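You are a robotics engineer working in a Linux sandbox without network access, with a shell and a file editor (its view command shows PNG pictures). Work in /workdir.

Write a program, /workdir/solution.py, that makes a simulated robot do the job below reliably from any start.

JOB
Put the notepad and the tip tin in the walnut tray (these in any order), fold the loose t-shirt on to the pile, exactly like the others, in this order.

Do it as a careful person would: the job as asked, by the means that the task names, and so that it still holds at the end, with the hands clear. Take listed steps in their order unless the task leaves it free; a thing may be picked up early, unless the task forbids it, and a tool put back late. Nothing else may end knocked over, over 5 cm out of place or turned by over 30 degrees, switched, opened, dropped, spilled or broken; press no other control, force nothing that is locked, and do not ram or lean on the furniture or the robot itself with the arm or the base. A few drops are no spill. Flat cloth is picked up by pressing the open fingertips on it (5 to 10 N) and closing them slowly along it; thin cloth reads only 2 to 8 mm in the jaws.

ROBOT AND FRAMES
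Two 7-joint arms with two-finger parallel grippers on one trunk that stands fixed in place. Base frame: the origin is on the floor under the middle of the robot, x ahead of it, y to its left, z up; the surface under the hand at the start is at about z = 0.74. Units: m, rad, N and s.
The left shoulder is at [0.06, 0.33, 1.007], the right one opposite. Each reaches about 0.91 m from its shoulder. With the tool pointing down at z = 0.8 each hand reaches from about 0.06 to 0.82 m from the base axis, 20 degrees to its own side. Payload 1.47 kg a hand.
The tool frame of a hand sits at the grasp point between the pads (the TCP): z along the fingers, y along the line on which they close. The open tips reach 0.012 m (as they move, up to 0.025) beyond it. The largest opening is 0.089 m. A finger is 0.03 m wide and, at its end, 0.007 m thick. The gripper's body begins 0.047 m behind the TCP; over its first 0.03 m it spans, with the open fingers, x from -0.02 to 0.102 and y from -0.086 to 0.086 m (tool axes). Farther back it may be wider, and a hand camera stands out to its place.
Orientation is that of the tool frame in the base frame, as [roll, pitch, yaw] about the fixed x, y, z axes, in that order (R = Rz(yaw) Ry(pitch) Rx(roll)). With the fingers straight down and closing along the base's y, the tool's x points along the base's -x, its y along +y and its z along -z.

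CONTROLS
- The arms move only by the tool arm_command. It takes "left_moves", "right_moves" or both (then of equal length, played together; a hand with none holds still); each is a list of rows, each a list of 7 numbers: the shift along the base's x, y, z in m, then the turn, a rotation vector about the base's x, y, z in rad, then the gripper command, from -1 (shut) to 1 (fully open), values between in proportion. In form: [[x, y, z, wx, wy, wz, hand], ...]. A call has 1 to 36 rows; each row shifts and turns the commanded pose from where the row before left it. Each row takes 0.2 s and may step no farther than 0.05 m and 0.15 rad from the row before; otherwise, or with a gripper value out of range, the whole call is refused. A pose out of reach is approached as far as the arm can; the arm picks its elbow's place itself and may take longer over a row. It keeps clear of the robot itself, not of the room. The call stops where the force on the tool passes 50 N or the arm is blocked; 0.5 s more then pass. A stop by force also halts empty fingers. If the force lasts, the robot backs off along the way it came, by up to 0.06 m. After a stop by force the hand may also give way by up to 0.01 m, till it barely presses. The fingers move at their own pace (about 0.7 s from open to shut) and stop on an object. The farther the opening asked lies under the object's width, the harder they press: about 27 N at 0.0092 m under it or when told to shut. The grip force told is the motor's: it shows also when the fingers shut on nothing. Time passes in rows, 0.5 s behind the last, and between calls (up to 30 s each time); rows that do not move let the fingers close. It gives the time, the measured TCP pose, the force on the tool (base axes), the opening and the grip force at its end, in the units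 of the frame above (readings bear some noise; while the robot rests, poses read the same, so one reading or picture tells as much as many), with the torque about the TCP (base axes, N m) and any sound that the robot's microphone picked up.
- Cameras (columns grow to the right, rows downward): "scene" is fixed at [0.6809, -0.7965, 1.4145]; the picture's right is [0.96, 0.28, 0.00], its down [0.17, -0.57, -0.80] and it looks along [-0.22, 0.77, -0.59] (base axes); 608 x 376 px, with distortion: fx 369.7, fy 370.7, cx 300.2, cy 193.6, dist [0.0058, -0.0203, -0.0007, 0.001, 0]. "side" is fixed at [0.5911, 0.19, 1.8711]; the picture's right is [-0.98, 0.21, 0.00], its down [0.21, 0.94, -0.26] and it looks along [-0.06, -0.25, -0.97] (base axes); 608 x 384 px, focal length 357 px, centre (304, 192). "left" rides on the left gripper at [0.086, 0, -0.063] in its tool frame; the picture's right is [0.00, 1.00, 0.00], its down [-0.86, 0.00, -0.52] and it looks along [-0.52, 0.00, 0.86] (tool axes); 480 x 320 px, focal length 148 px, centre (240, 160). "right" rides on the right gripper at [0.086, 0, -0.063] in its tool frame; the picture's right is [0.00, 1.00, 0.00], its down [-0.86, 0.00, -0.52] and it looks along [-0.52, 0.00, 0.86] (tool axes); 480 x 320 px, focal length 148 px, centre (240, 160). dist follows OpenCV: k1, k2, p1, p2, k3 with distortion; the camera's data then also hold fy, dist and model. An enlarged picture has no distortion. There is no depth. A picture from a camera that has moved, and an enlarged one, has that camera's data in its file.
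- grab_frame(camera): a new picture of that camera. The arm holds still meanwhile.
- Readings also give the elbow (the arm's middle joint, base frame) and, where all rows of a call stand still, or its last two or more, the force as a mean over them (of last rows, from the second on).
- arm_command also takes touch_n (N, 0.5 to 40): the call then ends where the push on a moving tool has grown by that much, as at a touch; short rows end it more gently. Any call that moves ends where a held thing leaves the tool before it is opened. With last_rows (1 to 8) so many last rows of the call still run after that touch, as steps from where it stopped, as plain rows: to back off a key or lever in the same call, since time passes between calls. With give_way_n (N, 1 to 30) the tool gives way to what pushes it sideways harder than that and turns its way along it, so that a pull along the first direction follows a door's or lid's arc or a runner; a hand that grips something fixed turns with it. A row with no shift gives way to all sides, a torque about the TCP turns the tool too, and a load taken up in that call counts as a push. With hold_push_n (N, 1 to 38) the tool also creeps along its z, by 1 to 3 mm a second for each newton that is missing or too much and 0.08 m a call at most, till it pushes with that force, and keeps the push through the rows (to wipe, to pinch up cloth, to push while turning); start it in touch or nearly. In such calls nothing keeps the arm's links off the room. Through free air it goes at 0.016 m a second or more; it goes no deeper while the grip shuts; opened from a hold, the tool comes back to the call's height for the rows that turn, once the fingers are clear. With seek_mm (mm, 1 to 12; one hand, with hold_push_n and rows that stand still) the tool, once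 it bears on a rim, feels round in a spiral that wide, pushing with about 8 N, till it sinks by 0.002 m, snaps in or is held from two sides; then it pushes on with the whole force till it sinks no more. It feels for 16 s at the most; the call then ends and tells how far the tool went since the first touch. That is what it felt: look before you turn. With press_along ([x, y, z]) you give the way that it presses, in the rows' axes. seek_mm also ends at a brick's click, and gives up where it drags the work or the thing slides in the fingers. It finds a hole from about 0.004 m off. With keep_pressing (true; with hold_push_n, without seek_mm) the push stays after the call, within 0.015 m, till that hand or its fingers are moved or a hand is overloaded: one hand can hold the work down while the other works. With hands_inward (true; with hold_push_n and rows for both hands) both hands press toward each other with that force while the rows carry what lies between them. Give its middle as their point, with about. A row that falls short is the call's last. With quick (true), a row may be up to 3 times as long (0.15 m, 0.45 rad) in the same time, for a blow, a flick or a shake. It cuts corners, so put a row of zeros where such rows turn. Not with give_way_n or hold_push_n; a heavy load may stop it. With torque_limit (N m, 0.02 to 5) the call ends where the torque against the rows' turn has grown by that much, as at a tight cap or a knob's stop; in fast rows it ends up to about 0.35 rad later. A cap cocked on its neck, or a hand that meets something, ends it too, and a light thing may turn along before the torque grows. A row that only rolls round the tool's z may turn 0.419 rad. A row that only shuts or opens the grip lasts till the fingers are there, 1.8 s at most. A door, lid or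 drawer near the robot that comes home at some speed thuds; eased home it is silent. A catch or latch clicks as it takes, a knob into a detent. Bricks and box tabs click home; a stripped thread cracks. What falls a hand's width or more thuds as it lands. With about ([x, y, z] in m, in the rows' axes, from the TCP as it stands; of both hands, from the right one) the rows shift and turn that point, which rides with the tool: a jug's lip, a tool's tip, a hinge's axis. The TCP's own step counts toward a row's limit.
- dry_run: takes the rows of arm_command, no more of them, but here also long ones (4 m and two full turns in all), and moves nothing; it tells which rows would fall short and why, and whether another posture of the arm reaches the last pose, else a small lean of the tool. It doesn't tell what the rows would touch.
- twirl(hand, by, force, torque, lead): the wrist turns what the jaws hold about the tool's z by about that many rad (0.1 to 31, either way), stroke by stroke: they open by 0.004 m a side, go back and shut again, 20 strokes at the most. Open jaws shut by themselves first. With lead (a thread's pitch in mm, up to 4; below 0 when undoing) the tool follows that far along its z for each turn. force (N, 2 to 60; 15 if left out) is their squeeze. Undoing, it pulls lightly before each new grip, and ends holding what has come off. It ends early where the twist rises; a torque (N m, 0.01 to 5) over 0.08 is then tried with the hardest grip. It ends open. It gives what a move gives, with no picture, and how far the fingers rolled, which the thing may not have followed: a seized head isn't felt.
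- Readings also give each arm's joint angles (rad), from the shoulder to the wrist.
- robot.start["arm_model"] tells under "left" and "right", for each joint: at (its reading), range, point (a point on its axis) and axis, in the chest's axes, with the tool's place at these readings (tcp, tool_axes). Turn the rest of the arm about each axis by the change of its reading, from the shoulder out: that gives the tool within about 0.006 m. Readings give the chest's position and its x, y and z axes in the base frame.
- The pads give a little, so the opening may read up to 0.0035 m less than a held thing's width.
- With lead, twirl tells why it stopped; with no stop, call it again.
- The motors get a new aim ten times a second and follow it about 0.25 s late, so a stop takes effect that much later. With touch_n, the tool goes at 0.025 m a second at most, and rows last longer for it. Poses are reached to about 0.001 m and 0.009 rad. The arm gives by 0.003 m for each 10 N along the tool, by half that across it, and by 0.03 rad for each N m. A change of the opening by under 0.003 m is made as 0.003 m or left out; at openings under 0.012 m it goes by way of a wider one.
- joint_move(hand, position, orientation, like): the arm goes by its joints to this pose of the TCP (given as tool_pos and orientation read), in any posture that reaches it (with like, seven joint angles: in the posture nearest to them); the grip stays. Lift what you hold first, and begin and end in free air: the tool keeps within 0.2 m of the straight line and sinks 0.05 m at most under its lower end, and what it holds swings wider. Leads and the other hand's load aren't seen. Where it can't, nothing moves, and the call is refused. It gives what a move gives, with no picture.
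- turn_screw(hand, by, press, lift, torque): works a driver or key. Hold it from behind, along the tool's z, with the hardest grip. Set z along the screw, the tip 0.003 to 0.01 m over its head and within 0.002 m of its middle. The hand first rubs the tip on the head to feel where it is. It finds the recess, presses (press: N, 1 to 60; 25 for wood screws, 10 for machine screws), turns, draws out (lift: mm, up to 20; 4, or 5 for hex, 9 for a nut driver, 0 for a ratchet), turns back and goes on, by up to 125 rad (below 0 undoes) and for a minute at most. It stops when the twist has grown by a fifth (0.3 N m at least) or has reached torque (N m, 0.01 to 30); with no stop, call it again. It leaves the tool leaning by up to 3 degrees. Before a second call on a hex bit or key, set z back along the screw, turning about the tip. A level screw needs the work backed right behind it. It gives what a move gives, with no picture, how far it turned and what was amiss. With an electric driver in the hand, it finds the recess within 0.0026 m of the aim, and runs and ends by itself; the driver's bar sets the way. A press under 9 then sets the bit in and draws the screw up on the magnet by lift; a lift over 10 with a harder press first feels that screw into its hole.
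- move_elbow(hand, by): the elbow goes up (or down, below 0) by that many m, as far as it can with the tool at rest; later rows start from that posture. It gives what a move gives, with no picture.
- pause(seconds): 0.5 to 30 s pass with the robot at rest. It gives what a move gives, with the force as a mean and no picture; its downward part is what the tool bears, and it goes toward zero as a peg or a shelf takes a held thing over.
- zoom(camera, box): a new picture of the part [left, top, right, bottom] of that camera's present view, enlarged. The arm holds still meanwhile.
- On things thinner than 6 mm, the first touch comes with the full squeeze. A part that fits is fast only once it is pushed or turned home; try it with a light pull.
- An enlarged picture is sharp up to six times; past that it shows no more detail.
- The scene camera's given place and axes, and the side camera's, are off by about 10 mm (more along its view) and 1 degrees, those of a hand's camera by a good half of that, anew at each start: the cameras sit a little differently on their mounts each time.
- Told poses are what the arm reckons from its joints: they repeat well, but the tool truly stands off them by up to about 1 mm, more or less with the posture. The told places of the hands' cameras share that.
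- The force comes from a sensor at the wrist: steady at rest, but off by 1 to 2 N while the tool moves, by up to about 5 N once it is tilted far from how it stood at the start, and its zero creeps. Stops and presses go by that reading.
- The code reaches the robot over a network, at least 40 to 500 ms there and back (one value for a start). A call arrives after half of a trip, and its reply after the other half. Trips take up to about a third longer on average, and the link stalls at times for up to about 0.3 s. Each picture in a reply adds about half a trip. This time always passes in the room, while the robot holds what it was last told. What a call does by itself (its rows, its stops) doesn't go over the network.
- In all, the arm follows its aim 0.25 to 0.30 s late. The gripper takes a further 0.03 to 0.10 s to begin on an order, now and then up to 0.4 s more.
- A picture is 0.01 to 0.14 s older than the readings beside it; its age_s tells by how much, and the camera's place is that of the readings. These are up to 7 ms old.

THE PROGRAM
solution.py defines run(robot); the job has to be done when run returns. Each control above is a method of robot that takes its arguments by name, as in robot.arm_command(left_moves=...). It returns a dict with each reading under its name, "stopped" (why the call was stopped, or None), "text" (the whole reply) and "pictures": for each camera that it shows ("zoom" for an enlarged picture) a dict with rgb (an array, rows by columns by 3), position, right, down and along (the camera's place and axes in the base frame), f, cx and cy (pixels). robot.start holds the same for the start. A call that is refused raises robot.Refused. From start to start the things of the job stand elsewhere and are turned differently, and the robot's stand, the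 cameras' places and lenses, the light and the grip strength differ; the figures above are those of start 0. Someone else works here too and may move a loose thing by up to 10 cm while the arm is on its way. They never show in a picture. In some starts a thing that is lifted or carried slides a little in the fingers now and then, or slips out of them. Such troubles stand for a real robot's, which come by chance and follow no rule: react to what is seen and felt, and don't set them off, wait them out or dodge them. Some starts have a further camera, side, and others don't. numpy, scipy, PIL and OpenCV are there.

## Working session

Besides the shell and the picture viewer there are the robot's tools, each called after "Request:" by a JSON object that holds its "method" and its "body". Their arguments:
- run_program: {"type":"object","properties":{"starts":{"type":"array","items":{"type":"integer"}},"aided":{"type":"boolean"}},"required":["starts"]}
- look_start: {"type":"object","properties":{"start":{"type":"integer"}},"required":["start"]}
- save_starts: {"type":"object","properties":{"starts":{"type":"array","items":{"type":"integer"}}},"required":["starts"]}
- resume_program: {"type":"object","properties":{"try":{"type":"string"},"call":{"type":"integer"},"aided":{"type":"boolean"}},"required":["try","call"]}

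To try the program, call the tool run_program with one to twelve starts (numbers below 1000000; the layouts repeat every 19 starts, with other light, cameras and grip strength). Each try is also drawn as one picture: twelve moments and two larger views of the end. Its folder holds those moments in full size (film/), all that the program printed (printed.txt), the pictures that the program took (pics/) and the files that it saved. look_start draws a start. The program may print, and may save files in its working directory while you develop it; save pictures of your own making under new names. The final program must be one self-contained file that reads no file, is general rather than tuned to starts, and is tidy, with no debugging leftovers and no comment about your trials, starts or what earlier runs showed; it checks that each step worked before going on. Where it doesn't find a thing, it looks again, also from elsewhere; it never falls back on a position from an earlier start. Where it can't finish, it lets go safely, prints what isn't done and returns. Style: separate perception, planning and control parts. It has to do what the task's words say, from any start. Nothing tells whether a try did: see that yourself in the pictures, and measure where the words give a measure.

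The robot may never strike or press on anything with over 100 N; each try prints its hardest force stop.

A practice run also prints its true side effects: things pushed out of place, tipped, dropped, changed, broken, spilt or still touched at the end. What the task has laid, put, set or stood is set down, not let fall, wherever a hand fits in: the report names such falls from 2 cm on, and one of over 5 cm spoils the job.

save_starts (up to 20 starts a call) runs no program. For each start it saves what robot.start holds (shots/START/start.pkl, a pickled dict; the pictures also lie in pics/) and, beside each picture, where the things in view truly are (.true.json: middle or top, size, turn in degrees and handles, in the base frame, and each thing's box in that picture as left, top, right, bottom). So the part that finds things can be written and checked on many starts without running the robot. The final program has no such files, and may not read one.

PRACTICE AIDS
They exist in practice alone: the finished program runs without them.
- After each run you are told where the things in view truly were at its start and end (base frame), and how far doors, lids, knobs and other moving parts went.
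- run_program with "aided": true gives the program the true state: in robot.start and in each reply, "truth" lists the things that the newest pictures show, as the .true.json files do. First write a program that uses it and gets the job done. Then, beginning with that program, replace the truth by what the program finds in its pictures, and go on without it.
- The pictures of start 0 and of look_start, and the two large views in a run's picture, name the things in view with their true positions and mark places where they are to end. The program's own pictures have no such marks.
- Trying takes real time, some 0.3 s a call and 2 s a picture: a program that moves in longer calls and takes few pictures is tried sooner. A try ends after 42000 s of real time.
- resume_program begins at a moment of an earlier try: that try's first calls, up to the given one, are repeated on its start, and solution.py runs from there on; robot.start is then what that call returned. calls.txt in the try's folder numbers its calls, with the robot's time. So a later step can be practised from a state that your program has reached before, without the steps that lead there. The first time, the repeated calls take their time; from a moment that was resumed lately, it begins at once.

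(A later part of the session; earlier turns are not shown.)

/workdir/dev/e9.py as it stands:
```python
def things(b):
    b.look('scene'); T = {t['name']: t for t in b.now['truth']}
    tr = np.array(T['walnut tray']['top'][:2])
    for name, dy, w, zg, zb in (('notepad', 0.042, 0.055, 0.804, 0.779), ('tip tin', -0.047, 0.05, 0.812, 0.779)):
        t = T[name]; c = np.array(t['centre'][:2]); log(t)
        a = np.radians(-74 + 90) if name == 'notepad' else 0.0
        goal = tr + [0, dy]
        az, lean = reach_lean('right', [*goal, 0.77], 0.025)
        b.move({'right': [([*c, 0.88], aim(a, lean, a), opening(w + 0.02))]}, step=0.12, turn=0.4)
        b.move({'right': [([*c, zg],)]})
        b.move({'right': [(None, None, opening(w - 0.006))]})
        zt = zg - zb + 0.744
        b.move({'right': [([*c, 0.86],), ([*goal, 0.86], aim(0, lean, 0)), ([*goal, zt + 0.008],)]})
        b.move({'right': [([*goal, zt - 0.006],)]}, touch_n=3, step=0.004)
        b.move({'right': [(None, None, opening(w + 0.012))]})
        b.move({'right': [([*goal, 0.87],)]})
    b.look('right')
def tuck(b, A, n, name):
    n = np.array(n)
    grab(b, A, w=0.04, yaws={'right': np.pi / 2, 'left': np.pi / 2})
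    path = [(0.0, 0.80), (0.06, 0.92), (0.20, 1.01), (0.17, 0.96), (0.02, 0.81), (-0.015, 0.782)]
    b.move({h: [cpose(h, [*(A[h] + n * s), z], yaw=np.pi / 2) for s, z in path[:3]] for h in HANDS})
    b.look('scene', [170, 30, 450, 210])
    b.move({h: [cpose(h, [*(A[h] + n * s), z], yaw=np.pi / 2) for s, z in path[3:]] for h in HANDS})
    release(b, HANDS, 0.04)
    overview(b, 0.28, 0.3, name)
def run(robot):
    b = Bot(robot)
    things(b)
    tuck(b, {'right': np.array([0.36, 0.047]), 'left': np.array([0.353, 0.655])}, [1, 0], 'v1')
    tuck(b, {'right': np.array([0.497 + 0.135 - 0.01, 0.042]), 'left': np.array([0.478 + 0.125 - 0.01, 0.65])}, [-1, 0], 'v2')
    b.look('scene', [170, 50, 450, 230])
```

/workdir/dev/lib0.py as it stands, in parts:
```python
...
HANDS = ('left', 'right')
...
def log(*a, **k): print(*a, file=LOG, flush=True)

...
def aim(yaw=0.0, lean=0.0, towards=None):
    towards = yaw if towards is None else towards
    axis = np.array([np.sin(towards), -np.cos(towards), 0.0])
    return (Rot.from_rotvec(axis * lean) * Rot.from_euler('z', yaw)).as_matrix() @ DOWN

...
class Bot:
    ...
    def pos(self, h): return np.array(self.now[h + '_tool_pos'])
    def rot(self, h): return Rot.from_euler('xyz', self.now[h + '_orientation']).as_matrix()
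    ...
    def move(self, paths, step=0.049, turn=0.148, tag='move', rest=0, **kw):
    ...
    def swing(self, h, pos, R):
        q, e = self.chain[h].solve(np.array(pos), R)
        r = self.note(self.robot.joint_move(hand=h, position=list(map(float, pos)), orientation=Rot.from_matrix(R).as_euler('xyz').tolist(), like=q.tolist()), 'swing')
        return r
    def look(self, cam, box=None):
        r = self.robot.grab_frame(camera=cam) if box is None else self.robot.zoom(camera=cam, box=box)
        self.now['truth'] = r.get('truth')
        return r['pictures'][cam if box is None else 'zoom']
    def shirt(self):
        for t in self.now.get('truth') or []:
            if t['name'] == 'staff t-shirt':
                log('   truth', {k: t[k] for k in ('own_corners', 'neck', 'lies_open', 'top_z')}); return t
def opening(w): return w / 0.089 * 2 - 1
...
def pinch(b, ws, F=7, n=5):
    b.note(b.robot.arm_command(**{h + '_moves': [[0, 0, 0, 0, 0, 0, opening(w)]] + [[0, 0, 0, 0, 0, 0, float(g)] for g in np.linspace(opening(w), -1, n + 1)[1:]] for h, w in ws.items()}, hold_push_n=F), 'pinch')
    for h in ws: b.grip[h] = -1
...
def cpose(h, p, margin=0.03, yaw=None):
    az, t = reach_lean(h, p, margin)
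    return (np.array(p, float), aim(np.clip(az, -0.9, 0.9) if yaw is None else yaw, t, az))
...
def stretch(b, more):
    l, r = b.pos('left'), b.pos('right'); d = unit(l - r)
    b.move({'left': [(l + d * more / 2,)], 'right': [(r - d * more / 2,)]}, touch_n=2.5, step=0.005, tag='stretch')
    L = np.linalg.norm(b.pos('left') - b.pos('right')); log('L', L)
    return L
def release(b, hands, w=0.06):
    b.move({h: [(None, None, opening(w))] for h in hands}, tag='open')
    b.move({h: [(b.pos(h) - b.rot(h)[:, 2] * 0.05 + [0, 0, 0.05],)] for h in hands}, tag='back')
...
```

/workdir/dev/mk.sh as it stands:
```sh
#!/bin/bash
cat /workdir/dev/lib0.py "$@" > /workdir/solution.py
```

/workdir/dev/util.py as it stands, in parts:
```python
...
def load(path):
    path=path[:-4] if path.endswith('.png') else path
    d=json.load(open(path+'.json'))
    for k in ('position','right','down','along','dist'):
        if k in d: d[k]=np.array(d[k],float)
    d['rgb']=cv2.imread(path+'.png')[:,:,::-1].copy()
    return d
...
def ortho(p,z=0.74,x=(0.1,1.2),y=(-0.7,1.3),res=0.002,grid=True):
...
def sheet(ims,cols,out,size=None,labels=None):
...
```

View /workdir/tmp/a.png

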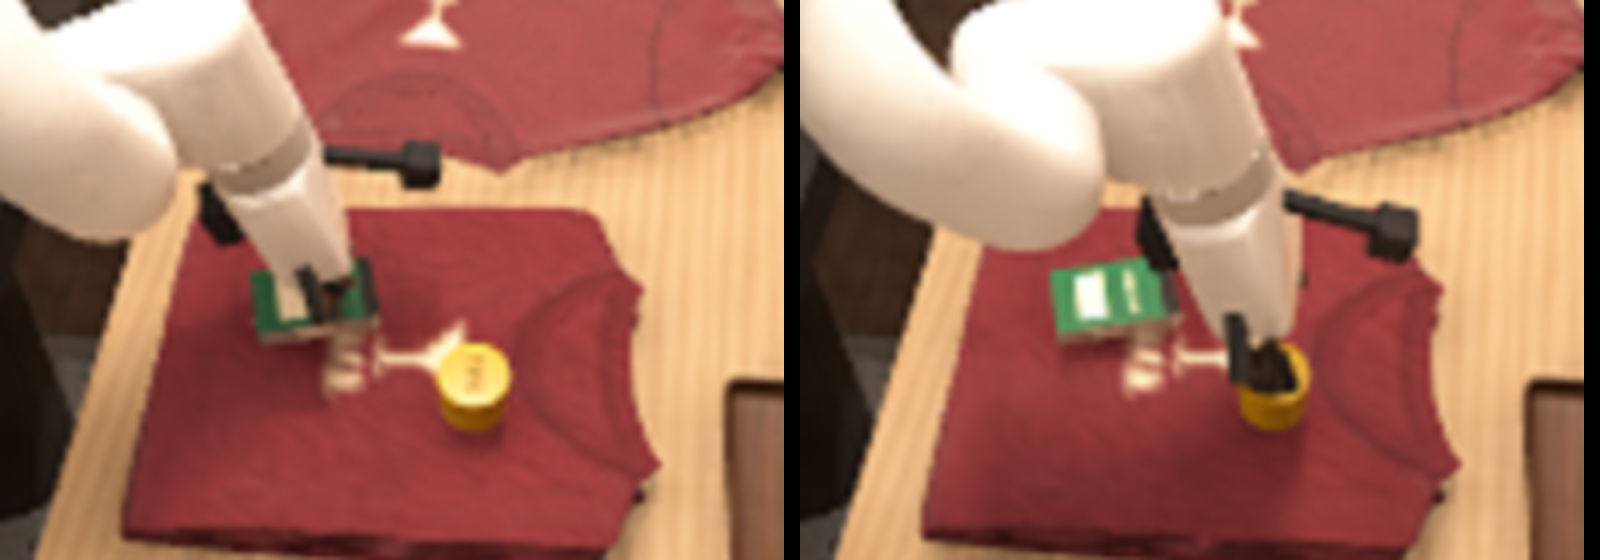

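```bash
cd /workdir; python3 - <<'E'
s=open('dev/e9.py').read()
s=s[:s.index('def tuck')].replace(", ('tip tin', -0.047, 0.05, 0.812, 0.779))", ",)")
s+='''
def run(robot):
    b = Bot(robot)
    things(b)
    A = {'left': (0.585, 0.347), 'right': (0.395, 0.347)}
    b.move({'left': [([*A['left'], 0.86], aim(0), opening(0.05))], 'right': [cpose('right', [*A['right'], 0.86], 0.02, yaw=0.35) + (opening(0.05),)]}, step=0.12, turn=0.4)
    b.move({'left': [([*A['left'], 0.772],)], 'right': [cpose('right', [*A['right'], 0.774], 0.015, yaw=0.35)]})
    log(b.rot('right')[:, 2])
    pinch(b, {'left': 0.05, 'right': 0.05}, 8)
    W = 0.19
    def both(x, y, z, a):
        d = W / 2 * np.array([np.cos(a), np.sin(a)])
        return {'left': cpose('left', [x + d[0], y + d[1], z], yaw=a), 'right': cpose('right', [x - d[0], y - d[1], z], yaw=0.35 + a * 0.78)}
    def go(pts, **kw):
        P = [both(*p) for p in pts]
        b.move({h: [p[h] for p in P] for h in HANDS}, **kw)
    go([(0.49, 0.347, 0.85, 0), (0.49, 0.30, 1.05, 0.1), (0.50, 0.22, 1.19, 0.5)])
    W = stretch(b, 0.04) - 0.003
    b.look('scene', [150, 0, 450, 200]); b.shirt()
    a = np.pi / 2 + 0.05; c = np.array([0.515, -0.204]); e = np.array([np.cos(0.05), np.sin(0.05)])
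    at = lambda s, z: (*(c + e * s), z, a)
    go([(0.58, 0.0, 1.19, a), at(0.21, 1.18)], rest=2)
    b.look('scene'); b.shirt()
    go([at(0.185, 1.13), at(-0.11, 0.86), at(-0.165, 0.83)])
    b.look('scene')
    release(b, HANDS, 0.04)
    b.move({'left': [([0.4, 0.35, 1.2], aim(0, 0.3), 1)], 'right': [([0.42, -0.2, 1.2], aim(0, 0.5), 1)]}, step=0.14, turn=0.4)
    b.look('right', [100, 20, 380, 207]); b.shirt()
    b.move({'right': [([0.3, -0.35, 1.3], aim(0, 0.5), 1)]}, step=0.14, turn=0.4)
    b.look('scene', [190, 190, 410, 340])
'''
open('dev/e10.py','w').write(s)
E
dev/mk.sh dev/e10.py
```

```text
(no output)
```

Request:
{"method": "resume_program", "body": {"try": "011_start7", "call": 68, "aided": true}}

```text
start 7: the program ran to its end; ended at 211 s after 25 calls; force stops 0; side effects: none; picture: runs/012_start7/film.png
truly, at the start (base frame, m): notepad middle [0.454, -0.162, 0.787], turned -74.0 degrees; walnut tray top [0.81, -0.29, 0.744], turned -90.0 degrees; tip tin middle [0.566, -0.238, 0.797], turned -88.0 degrees; staff t-shirt middle [0.454, 0.269, 0.784], its own corners (two of the hem, then the upper outer ends) [[0.465, 0.201, 0.741], [0.464, 0.41, 0.748], [0.516, 0.322, 0.741], [0.505, 0.284, 0.741]], the middle of its top edge [0.527, 0.338, 0.741], 14% lying open; folded red t-shirt middle [0.515, -0.204, 0.769], turned -87.0 degrees; folded red t-shirt middle [0.52, -0.209, 0.749], turned -89.0 degrees
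truly, at the end (base frame, m): notepad middle [0.813, -0.247, 0.752], turned -90.0 degrees; walnut tray top [0.811, -0.29, 0.744], turned -90.0 degrees; tip tin middle [0.813, -0.337, 0.762], turned -88.0 degrees; staff t-shirt middle [0.496, -0.217, 0.783], its own corners (two of the hem, then the upper outer ends) [[0.641, -0.093, 0.784], [0.675, -0.351, 0.753], [0.615, -0.391, 0.741], [0.577, -0.186, 0.784]], the middle of its top edge [0.663, -0.191, 0.782], 36% lying open
```

```bash
cd /workdir; cat runs/012_start7/log.txt | cut -c1-200; tail -4 runs/012_start7/calls.txt; python3 -c "
import sys; sys.path.insert(0,'dev')
from util import *
import glob
f=sorted(glob.glob('runs/012_start7/pics/*.png'))[-6:]
print(f)
O=lambda i: ortho(load(i),0.79,(0.25,0.8),(-0.55,0.15),0.001)
ims=[f[0],f[1],f[2],f[3],O(f[4]),f[5]]
sheet(ims,3,'tmp/a.png',(630,460))
"
```

```text
{'name': 'notepad', 'centre': [0.445, -0.171, 0.787], 'size': [0.055, 0.09, 0.016], 'yaw': -74.0, 'tilt': 0, 'foot_top_z': [0.779, 0.795]}
[287s t=162.6] move  | l [0.381, 0.301, 1.282] w0.0890 f[-1.1, 0.6, 0.5] | r [0.445, -0.17, 0.881] w0.0749 f[-0.2, 0.5, 0.3]
[288s t=164.8] move  | l [0.381, 0.3, 1.281] w0.0883 f[-0.6, 0.4, 0.1] | r [0.444, -0.171, 0.803] w0.0742 f[-0.3, -0.4, 0.3]
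[290s t=166.9] move  | l [0.381, 0.3, 1.281] w0.0883 f[-0.6, 0.3, 0.2] | r [0.443, -0.172, 0.804] w0.0547 f[-0.2, -0.1, 0.8]
[294s t=170.4] move  | l [0.381, 0.3, 1.281] w0.0883 f[-0.5, 0.2, 0.0] | r [0.81, -0.248, 0.776] w0.0547 f[-0.3, -0.1, -0.5]
[295s t=172.4] move stopped in row 4 (right hand): the force on the tool changed by as much as was asked; the commanded pose now lies on the row's line, as far along as the tool got stopped in row 4 (
[296s t=173.8] move  | l [0.381, 0.3, 1.281] w0.0883 f[-0.6, 0.3, 0.1] | r [0.811, -0.248, 0.77] w0.0672 f[-0.4, -0.2, 0.2]
[297s t=176.2] move  | l [0.381, 0.3, 1.281] w0.0883 f[-0.5, 0.3, 0.1] | r [0.809, -0.248, 0.869] w0.0672 f[-0.5, -0.2, 0.4]
[299s t=180.3] move  | l [0.584, 0.347, 0.86] w0.0496 f[0.1, -0.3, 0.0] | r [0.398, 0.345, 0.861] w0.0499 f[0.0, -0.1, 0.0]
[310s t=182.9] move  | l [0.584, 0.347, 0.773] w0.0496 f[-0.1, -0.2, -0.1] | r [0.393, 0.348, 0.774] w0.0506 f[0.3, -0.3, 0.6]
[ 0.08936976  0.17694888 -0.98015414]
[355s t=186.9] pinch  | l [0.587, 0.347, 0.769] w0.0080 f[-1.0, 0.0, 8.7] | r [0.395, 0.351, 0.771] w0.0035 f[0.6, -1.6, 6.9]
[392s t=190.2] move  | l [0.58, 0.265, 1.184] w0.0077 f[0.2, 0.0, -1.3] | r [0.414, 0.173, 1.181] w0.0032 f[-0.2, 0.1, -1.0]
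[419s t=192.5] stretch stopped in row 5 (right hand): the force on the tool changed by as much as was asked; the commanded pose now lies on the row's line, as far along as the tool got stopped in row 
L 0.22497722106915624
   truth {'own_corners': [[0.611, 0.289, 0.844], [0.385, 0.198, 0.824], [0.371, 0.156, 0.874], [0.517, 0.224, 0.918]], 'neck': [0.518, 0.21, 0.84], 'lies_open': 0.09, 'top_z': 1.182}
[477s t=197.4] move  | l [0.719, -0.082, 1.18] w0.0067 f[-0.5, -1.1, -0.8] | r [0.729, -0.304, 1.181] w0.0032 f[-0.9, 1.2, 0.5]
   truth {'own_corners': [[0.745, -0.123, 0.848], [0.735, -0.341, 0.821], [0.745, -0.355, 0.881], [0.744, -0.19, 0.927]], 'neck': [0.768, -0.188, 0.852], 'lies_open': 0.08, 'top_z': 1.183}
[530s t=201.8] move  | l [0.344, -0.1, 0.83] w0.0064 f[0.4, -2.4, 0.3] | r [0.356, -0.323, 0.83] w0.0032 f[0.3, 2.6, 0.2]
[562s t=204.1] open  | l [0.345, -0.1, 0.83] w0.0397 f[-0.1, 0.0, -0.2] | r [0.356, -0.323, 0.83] w0.0403 f[0.0, -0.2, 0.2]
[578s t=205.7] back  | l [0.344, -0.1, 0.93] w0.0397 f[-0.2, 0.0, -0.5] | r [0.356, -0.323, 0.93] w0.0403 f[0.2, -0.8, -0.1]
[584s t=207.9] move  | l [0.401, 0.35, 1.2] w0.0890 f[0.3, -0.4, 0.1] | r [0.42, -0.199, 1.2] w0.0890 f[-0.9, -0.1, 0.8]
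   truth {'own_corners': [[0.641, -0.093, 0.784], [0.675, -0.351, 0.753], [0.615, -0.391, 0.741], [0.577, -0.186, 0.784]], 'neck': [0.663, -0.191, 0.782], 'lies_open': 0.36, 'top_z': 0.814}
[585s t=210.1] move  | l [0.401, 0.35, 1.2] w0.0890 f[-0.1, 0.3, 0.2] | r [0.3, -0.35, 1.3] w0.0890 f[-0.2, 0.4, 1.1]
90 207.9 s arm_command
91 208.4 s zoom
92 210.1 s arm_command
93 210.6 s zoom
['runs/012_start7/pics/106_right.png', 'runs/012_start7/pics/114_zoom.png', 'runs/012_start7/pics/116_scene.png', 'runs/012_start7/pics/118_scene.png', 'runs/012_start7/pics/122_zoom.png', 'runs/012_start7/pics/124_zoom.png']
```

View /workdir/tmp/a.png

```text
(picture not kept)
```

```bash
cd /workdir; cat runs/012_start7/pics/122_zoom.json; echo; cat runs/012_start7/pics/106_right.json; echo; cat > dev/e11.py <<'E'
import pickle
def run(robot):
    b = Bot(robot); out = []
    def shot(h, tag, box=[80, 0, 400, 213]):
        p = b.look(h, box); out.append((h, tag, dict(p), b.now['truth'], b.pos(h), b.rot(h)))
    park = {'left': ([0.36, 0.36, 1.3], aim(0, 0.5)), 'right': ([0.36, -0.30, 1.3], aim(0, 0.5))}
    for h in ('right', 'left'): b.swing(h, *park[h])
    for h in HANDS: shot(h, 'park'); shot(h, 'wide', None)
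    T = {t['name']: t for _, _, _, tr, _, _ in out for t in tr}
    c = np.array(T['tip tin']['centre'])
    for h in HANDS:
        s = np.array([0.06, 0.33 if h == 'left' else -0.33]); az = np.arctan2(*(c[:2] - s)[::-1])
        for lean, dist, roll in ((0.6, 0.5, 0), (0.4, 0.36, 0.9), (0.4, 0.36, -0.9), (0.8, 0.24, 0)):
            R = aim(az + roll, lean, az)
            b.move({h: [(c - R[:, 2] * dist, R)]}, step=0.14, turn=0.4)
            shot(h, 'cal')
        b.move({h: [park[h]]}, step=0.14, turn=0.4)
    k = np.array(T['staff t-shirt']['centre'])
    b.move({'left': [([k[0] - 0.14, k[1] + 0.05, 1.2], aim(0, 0.35))]}, step=0.14, turn=0.4)
    shot('left', 'heap')
    pickle.dump(out, open('shots.pkl', 'wb'))
E
dev/mk.sh dev/e11.py
```

```text
{"position": [0.4661, -0.1998, 1.2977], "right": [-0.0021, -1.0, -0.0045], "down": [-0.9991, 0.002, 0.0424], "along": [-0.0424, 0.0046, -0.9991], "f": 253.0, "cx": 240.0, "cy": 239.6, "age_s": 0.032}
{"position": [0.8771, -0.2469, 0.9517], "right": [-0.0005, -1.0, 0.003], "down": [-0.9581, 0.0014, 0.2864], "along": [-0.2864, -0.0027, -0.9581], "f": 147.8, "cx": 240.0, "cy": 160.0, "age_s": 0.023}
```

Request:
{"method": "run_program", "body": {"starts": [0,1,3,5,6,8,10,12,14,16,17,18], "aided": true}}

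```text
start 0: the program ran to its end; ended at 26 s after 26 calls; force stops 0; side effects: none; picture: runs/013_start0/film.png
truly, at the start (base frame, m): notepad middle [0.392, -0.128, 0.787], turned -78.0 degrees; walnut tray top [0.76, -0.24, 0.744], turned -90.0 degrees; tip tin middle [0.499, -0.213, 0.797], turned -92.0 degrees; staff t-shirt middle [0.502, 0.355, 0.784], its own corners (two of the hem, then the upper outer ends) [[0.535, 0.293, 0.741], [0.464, 0.491, 0.748], [0.542, 0.425, 0.741], [0.545, 0.385, 0.741]], the middle of its top edge [0.548, 0.444, 0.741], 14% lying open; folded red t-shirt middle [0.45, -0.175, 0.769], turned -91.0 degrees; folded red t-shirt middle [0.456, -0.185, 0.749], turned -94.0 degrees
truly, at the end (base frame, m): notepad middle [0.392, -0.128, 0.787], turned -78.0 degrees; walnut tray top [0.76, -0.24, 0.744], turned -90.0 degrees; tip tin middle [0.499, -0.213, 0.797], turned -92.0 degrees; staff t-shirt middle [0.502, 0.355, 0.784], its own corners (two of the hem, then the upper outer ends) [[0.535, 0.293, 0.741], [0.464, 0.491, 0.748], [0.542, 0.425, 0.741], [0.545, 0.385, 0.741]], the middle of its top edge [0.548, 0.444, 0.741], 14% lying open

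start 1: the program ran to its end; ended at 31 s after 26 calls; force stops 0; side effects: none; picture: runs/013_start1/film.png
truly, at the start (base frame, m): notepad middle [0.454, -0.257, 0.787], turned -81.0 degrees; walnut tray top [0.81, -0.39, 0.744], turned -90.0 degrees; tip tin middle [0.556, -0.347, 0.797], turned -95.0 degrees; staff t-shirt middle [0.551, 0.187, 0.784], its own corners (two of the hem, then the upper outer ends) [[0.576, 0.122, 0.741], [0.532, 0.328, 0.748], [0.601, 0.251, 0.741], [0.598, 0.212, 0.741]], the middle of its top edge [0.609, 0.269, 0.741], 14% lying open; folded red t-shirt middle [0.509, -0.306, 0.769], turned -94.0 degrees; folded red t-shirt middle [0.514, -0.32, 0.749], turned -97.0 degrees
truly, at the end (base frame, m): notepad middle [0.454, -0.257, 0.787], turned -81.0 degrees; walnut tray top [0.81, -0.39, 0.744], turned -90.0 degrees; tip tin middle [0.556, -0.347, 0.797], turned -95.0 degrees; staff t-shirt middle [0.551, 0.187, 0.784], its own corners (two of the hem, then the upper outer ends) [[0.576, 0.122, 0.741], [0.532, 0.328, 0.748], [0.601, 0.251, 0.741], [0.598, 0.212, 0.741]], the middle of its top edge [0.609, 0.269, 0.741], 14% lying open

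start 3: the program ran to its end; ended at 30 s after 26 calls; force stops 0; side effects: none; picture: runs/013_start3/film.png
truly, at the start (base frame, m): notepad middle [0.548, -0.219, 0.787], turned -71.0 degrees; walnut tray top [0.91, -0.29, 0.744], turned -90.0 degrees; tip tin middle [0.665, -0.288, 0.797], turned -85.0 degrees; staff t-shirt middle [0.605, 0.286, 0.784], its own corners (two of the hem, then the upper outer ends) [[0.617, 0.217, 0.741], [0.614, 0.427, 0.748], [0.666, 0.339, 0.741], [0.656, 0.301, 0.741]], the middle of its top edge [0.678, 0.355, 0.741], 14% lying open; decaf box middle [0.47, -0.93, 0.761], turned -95.0 degrees
truly, at the end (base frame, m): notepad middle [0.548, -0.219, 0.787], turned -71.0 degrees; walnut tray top [0.91, -0.29, 0.744], turned -90.0 degrees; tip tin middle [0.665, -0.288, 0.797], turned -85.0 degrees; staff t-shirt middle [0.605, 0.286, 0.784], its own corners (two of the hem, then the upper outer ends) [[0.617, 0.217, 0.741], [0.614, 0.427, 0.748], [0.666, 0.339, 0.741], [0.656, 0.301, 0.741]], the middle of its top edge [0.678, 0.355, 0.741], 14% lying open

start 5: the program ran to its end; ended at 33 s after 26 calls; force stops 0; side effects: none; picture: runs/013_start5/film.png
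truly, at the start (base frame, m): notepad middle [0.337, -0.218, 0.787], turned -77.0 degrees; walnut tray top [0.71, -0.29, 0.744], turned -90.0 degrees; tip tin middle [0.447, -0.299, 0.797], turned -91.0 degrees; staff t-shirt middle [0.451, 0.334, 0.784], its own corners (two of the hem, then the upper outer ends) [[0.434, 0.267, 0.741], [0.514, 0.461, 0.748], [0.528, 0.36, 0.741], [0.503, 0.329, 0.741]], the middle of its top edge [0.545, 0.37, 0.741], 14% lying open; folded red t-shirt middle [0.397, -0.263, 0.769], turned -89.0 degrees; folded red t-shirt middle [0.403, -0.271, 0.749], turned -92.0 degrees
truly, at the end (base frame, m): notepad middle [0.337, -0.218, 0.787], turned -77.0 degrees; walnut tray top [0.71, -0.29, 0.744], turned -90.0 degrees; tip tin middle [0.447, -0.299, 0.797], turned -91.0 degrees; staff t-shirt middle [0.451, 0.334, 0.784], its own corners (two of the hem, then the upper outer ends) [[0.434, 0.267, 0.741], [0.514, 0.461, 0.748], [0.528, 0.36, 0.741], [0.503, 0.329, 0.741]], the middle of its top edge [0.545, 0.37, 0.741], 14% lying open

start 6: the program ran to its end; ended at 27 s after 26 calls; force stops 0; side effects: none; picture: runs/013_start6/film.png
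truly, at the start (base frame, m): notepad middle [0.454, -0.247, 0.787], turned -74.0 degrees; walnut tray top [0.81, -0.39, 0.744], turned -90.0 degrees; tip tin middle [0.567, -0.323, 0.797], turned -88.0 degrees; staff t-shirt middle [0.59, 0.159, 0.784], its own corners (two of the hem, then the upper outer ends) [[0.595, 0.089, 0.741], [0.613, 0.298, 0.748], [0.657, 0.205, 0.741], [0.642, 0.168, 0.741]], the middle of its top edge [0.67, 0.22, 0.741], 14% lying open; folded red t-shirt middle [0.515, -0.289, 0.769], turned -87.0 degrees; folded red t-shirt middle [0.52, -0.294, 0.749], turned -89.0 degrees
truly, at the end (base frame, m): notepad middle [0.454, -0.247, 0.787], turned -74.0 degrees; walnut tray top [0.81, -0.39, 0.744], turned -90.0 degrees; tip tin middle [0.567, -0.323, 0.797], turned -88.0 degrees; staff t-shirt middle [0.59, 0.159, 0.784], its own corners (two of the hem, then the upper outer ends) [[0.595, 0.089, 0.741], [0.613, 0.298, 0.748], [0.657, 0.205, 0.741], [0.642, 0.168, 0.741]], the middle of its top edge [0.67, 0.22, 0.741], 14% lying open

start 8: the program ran to its end; ended at 32 s after 26 calls; force stops 0; side effects: none; picture: runs/013_start8/film.png
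truly, at the start (base frame, m): notepad middle [0.553, -0.123, 0.787], turned -78.0 degrees; walnut tray top [0.91, -0.19, 0.744], turned -90.0 degrees; tip tin middle [0.661, -0.206, 0.797], turned -92.0 degrees; staff t-shirt middle [0.601, 0.444, 0.784], its own corners (two of the hem, then the upper outer ends) [[0.621, 0.378, 0.741], [0.59, 0.585, 0.748], [0.654, 0.505, 0.741], [0.649, 0.466, 0.741]], the middle of its top edge [0.663, 0.523, 0.741], 14% lying open; decaf box middle [0.47, -0.83, 0.761], turned -95.0 degrees
truly, at the end (base frame, m): notepad middle [0.553, -0.123, 0.787], turned -78.0 degrees; walnut tray top [0.91, -0.19, 0.744], turned -90.0 degrees; tip tin middle [0.661, -0.206, 0.797], turned -92.0 degrees; staff t-shirt middle [0.601, 0.444, 0.784], its own corners (two of the hem, then the upper outer ends) [[0.621, 0.378, 0.741], [0.59, 0.585, 0.748], [0.654, 0.505, 0.741], [0.649, 0.466, 0.741]], the middle of its top edge [0.663, 0.523, 0.741], 14% lying open

start 10: the program ran to its end; ended at 34 s after 26 calls; force stops 0; side effects: none; picture: runs/013_start10/film.png
truly, at the start (base frame, m): notepad middle [0.397, -0.263, 0.787], turned -77.0 degrees; walnut tray top [0.76, -0.39, 0.744], turned -90.0 degrees; tip tin middle [0.506, -0.344, 0.797], turned -91.0 degrees; staff t-shirt middle [0.455, 0.106, 0.784], its own corners (two of the hem, then the upper outer ends) [[0.468, 0.038, 0.741], [0.458, 0.248, 0.748], [0.514, 0.162, 0.741], [0.505, 0.123, 0.741]], the middle of its top edge [0.525, 0.178, 0.741], 14% lying open; folded red t-shirt middle [0.457, -0.308, 0.769], turned -89.0 degrees; folded red t-shirt middle [0.463, -0.316, 0.749], turned -92.0 degrees; walnut tray middle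 [0.76, -0.39, 0.751], turned -90.0 degrees
truly, at the end (base frame, m): notepad middle [0.397, -0.263, 0.787], turned -77.0 degrees; walnut tray top [0.76, -0.39, 0.744], turned -90.0 degrees; tip tin middle [0.506, -0.344, 0.797], turned -91.0 degrees; staff t-shirt middle [0.455, 0.106, 0.784], its own corners (two of the hem, then the upper outer ends) [[0.468, 0.038, 0.741], [0.458, 0.248, 0.748], [0.514, 0.162, 0.741], [0.505, 0.123, 0.741]], the middle of its top edge [0.525, 0.178, 0.741], 14% lying open

start 12: the program ran to its end; ended at 37 s after 26 calls; force stops 0; side effects: none; picture: runs/013_start12/film.png
truly, at the start (base frame, m): notepad middle [0.352, -0.198, 0.787], turned -74.0 degrees; walnut tray top [0.71, -0.29, 0.744], turned -90.0 degrees; tip tin middle [0.464, -0.275, 0.797], turned -88.0 degrees; staff t-shirt middle [0.399, 0.314, 0.784], its own corners (two of the hem, then the upper outer ends) [[0.404, 0.245, 0.741], [0.419, 0.454, 0.748], [0.464, 0.362, 0.741], [0.45, 0.325, 0.741]], the middle of its top edge [0.477, 0.377, 0.741], 14% lying open; folded red t-shirt middle [0.413, -0.241, 0.769], turned -87.0 degrees; folded red t-shirt middle [0.418, -0.246, 0.749], turned -90.0 degrees; walnut tray middle [0.71, -0.29, 0.751], turned -90.0 degrees
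truly, at the end (base frame, m): notepad middle [0.352, -0.198, 0.787], turned -74.0 degrees; walnut tray top [0.71, -0.29, 0.744], turned -90.0 degrees; tip tin middle [0.464, -0.275, 0.797], turned -88.0 degrees; staff t-shirt middle [0.399, 0.314, 0.784], its own corners (two of the hem, then the upper outer ends) [[0.404, 0.245, 0.741], [0.419, 0.454, 0.748], [0.464, 0.362, 0.741], [0.45, 0.325, 0.741]], the middle of its top edge [0.477, 0.377, 0.741], 14% lying open

start 14: the program ran to its end; ended at 30 s after 26 calls; force stops 0; side effects: none; picture: runs/013_start14/film.png
truly, at the start (base frame, m): notepad middle [0.449, 0.057, 0.787], turned -76.0 degrees; walnut tray top [0.81, 0.01, 0.744], turned -90.0 degrees; tip tin middle [0.56, -0.023, 0.797], turned -90.0 degrees; staff t-shirt middle [0.511, 0.594, 0.784], its own corners (two of the hem, then the upper outer ends) [[0.525, 0.526, 0.741], [0.513, 0.736, 0.748], [0.569, 0.65, 0.741], [0.561, 0.612, 0.741]], the middle of its top edge [0.58, 0.667, 0.741], 14% lying open; folded red t-shirt middle [0.509, 0.013, 0.769], turned -89.0 degrees; folded red t-shirt middle [0.516, 0.006, 0.749], turned -91.0 degrees
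truly, at the end (base frame, m): notepad middle [0.449, 0.057, 0.787], turned -76.0 degrees; walnut tray top [0.81, 0.01, 0.744], turned -90.0 degrees; tip tin middle [0.56, -0.023, 0.797], turned -90.0 degrees; staff t-shirt middle [0.511, 0.594, 0.784], its own corners (two of the hem, then the upper outer ends) [[0.525, 0.526, 0.741], [0.513, 0.736, 0.748], [0.569, 0.65, 0.741], [0.561, 0.612, 0.741]], the middle of its top edge [0.58, 0.667, 0.741], 14% lying open

start 16: the program ran to its end; ended at 30 s after 26 calls; force stops 0; side effects: none; picture: runs/013_start16/film.png
truly, at the start (base frame, m): notepad middle [0.4, -0.245, 0.787], turned -73.0 degrees; walnut tray top [0.76, -0.34, 0.744], turned -90.0 degrees; tip tin middle [0.514, -0.319, 0.797], turned -87.0 degrees; staff t-shirt middle [0.407, 0.252, 0.784], its own corners (two of the hem, then the upper outer ends) [[0.412, 0.183, 0.741], [0.427, 0.392, 0.748], [0.472, 0.3, 0.741], [0.458, 0.263, 0.741]], the middle of its top edge [0.485, 0.315, 0.741], 13% lying open; folded red t-shirt middle [0.462, -0.286, 0.769], turned -86.0 degrees; folded red t-shirt middle [0.467, -0.29, 0.749], turned -88.0 degrees
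truly, at the end (base frame, m): notepad middle [0.4, -0.245, 0.787], turned -73.0 degrees; walnut tray top [0.76, -0.34, 0.744], turned -90.0 degrees; tip tin middle [0.514, -0.319, 0.797], turned -87.0 degrees; staff t-shirt middle [0.407, 0.252, 0.784], its own corners (two of the hem, then the upper outer ends) [[0.412, 0.183, 0.741], [0.427, 0.392, 0.748], [0.472, 0.3, 0.741], [0.458, 0.263, 0.741]], the middle of its top edge [0.485, 0.315, 0.741], 13% lying open

start 17: the program ran to its end; ended at 24 s after 26 calls; force stops 0; side effects: none; picture: runs/013_start17/film.png
truly, at the start (base frame, m): notepad middle [0.359, 0.081, 0.787], turned -75.0 degrees; walnut tray top [0.71, 0.01, 0.744], turned -90.0 degrees; tip tin middle [0.471, 0.003, 0.797], turned -89.0 degrees; staff t-shirt middle [0.401, 0.6, 0.784], its own corners (two of the hem, then the upper outer ends) [[0.394, 0.531, 0.741], [0.448, 0.734, 0.748], [0.475, 0.635, 0.741], [0.454, 0.601, 0.741]], the middle of its top edge [0.49, 0.648, 0.741], 14% lying open; folded red t-shirt middle [0.42, 0.038, 0.769], turned -87.0 degrees; folded red t-shirt middle [0.425, 0.032, 0.749], turned -90.0 degrees
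truly, at the end (base frame, m): notepad middle [0.359, 0.081, 0.787], turned -75.0 degrees; walnut tray top [0.71, 0.01, 0.744], turned -90.0 degrees; tip tin middle [0.471, 0.003, 0.797], turned -89.0 degrees; staff t-shirt middle [0.401, 0.6, 0.784], its own corners (two of the hem, then the upper outer ends) [[0.394, 0.531, 0.741], [0.448, 0.734, 0.748], [0.475, 0.635, 0.741], [0.454, 0.601, 0.741]], the middle of its top edge [0.49, 0.648, 0.741], 14% lying open

start 18: the program ran to its end; ended at 35 s after 26 calls; force stops 0; side effects: none; picture: runs/013_start18/film.png
truly, at the start (base frame, m): notepad middle [0.447, -0.186, 0.787], turned -80.0 degrees; walnut tray top [0.81, -0.29, 0.744], turned -90.0 degrees; tip tin middle [0.551, -0.273, 0.797], turned -94.0 degrees; staff t-shirt middle [0.556, 0.291, 0.784], its own corners (two of the hem, then the upper outer ends) [[0.579, 0.225, 0.741], [0.54, 0.431, 0.748], [0.607, 0.354, 0.741], [0.603, 0.314, 0.741]], the middle of its top edge [0.615, 0.372, 0.741], 14% lying open; folded red t-shirt middle [0.504, -0.234, 0.769], turned -93.0 degrees; folded red t-shirt middle [0.509, -0.246, 0.749], turned -95.0 degrees
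truly, at the end (base frame, m): notepad middle [0.447, -0.186, 0.787], turned -80.0 degrees; walnut tray top [0.81, -0.29, 0.744], turned -90.0 degrees; tip tin middle [0.551, -0.273, 0.797], turned -94.0 degrees; staff t-shirt middle [0.556, 0.291, 0.784], its own corners (two of the hem, then the upper outer ends) [[0.579, 0.225, 0.741], [0.54, 0.431, 0.748], [0.607, 0.354, 0.741], [0.603, 0.314, 0.741]], the middle of its top edge [0.615, 0.372, 0.741], 14% lying open
```

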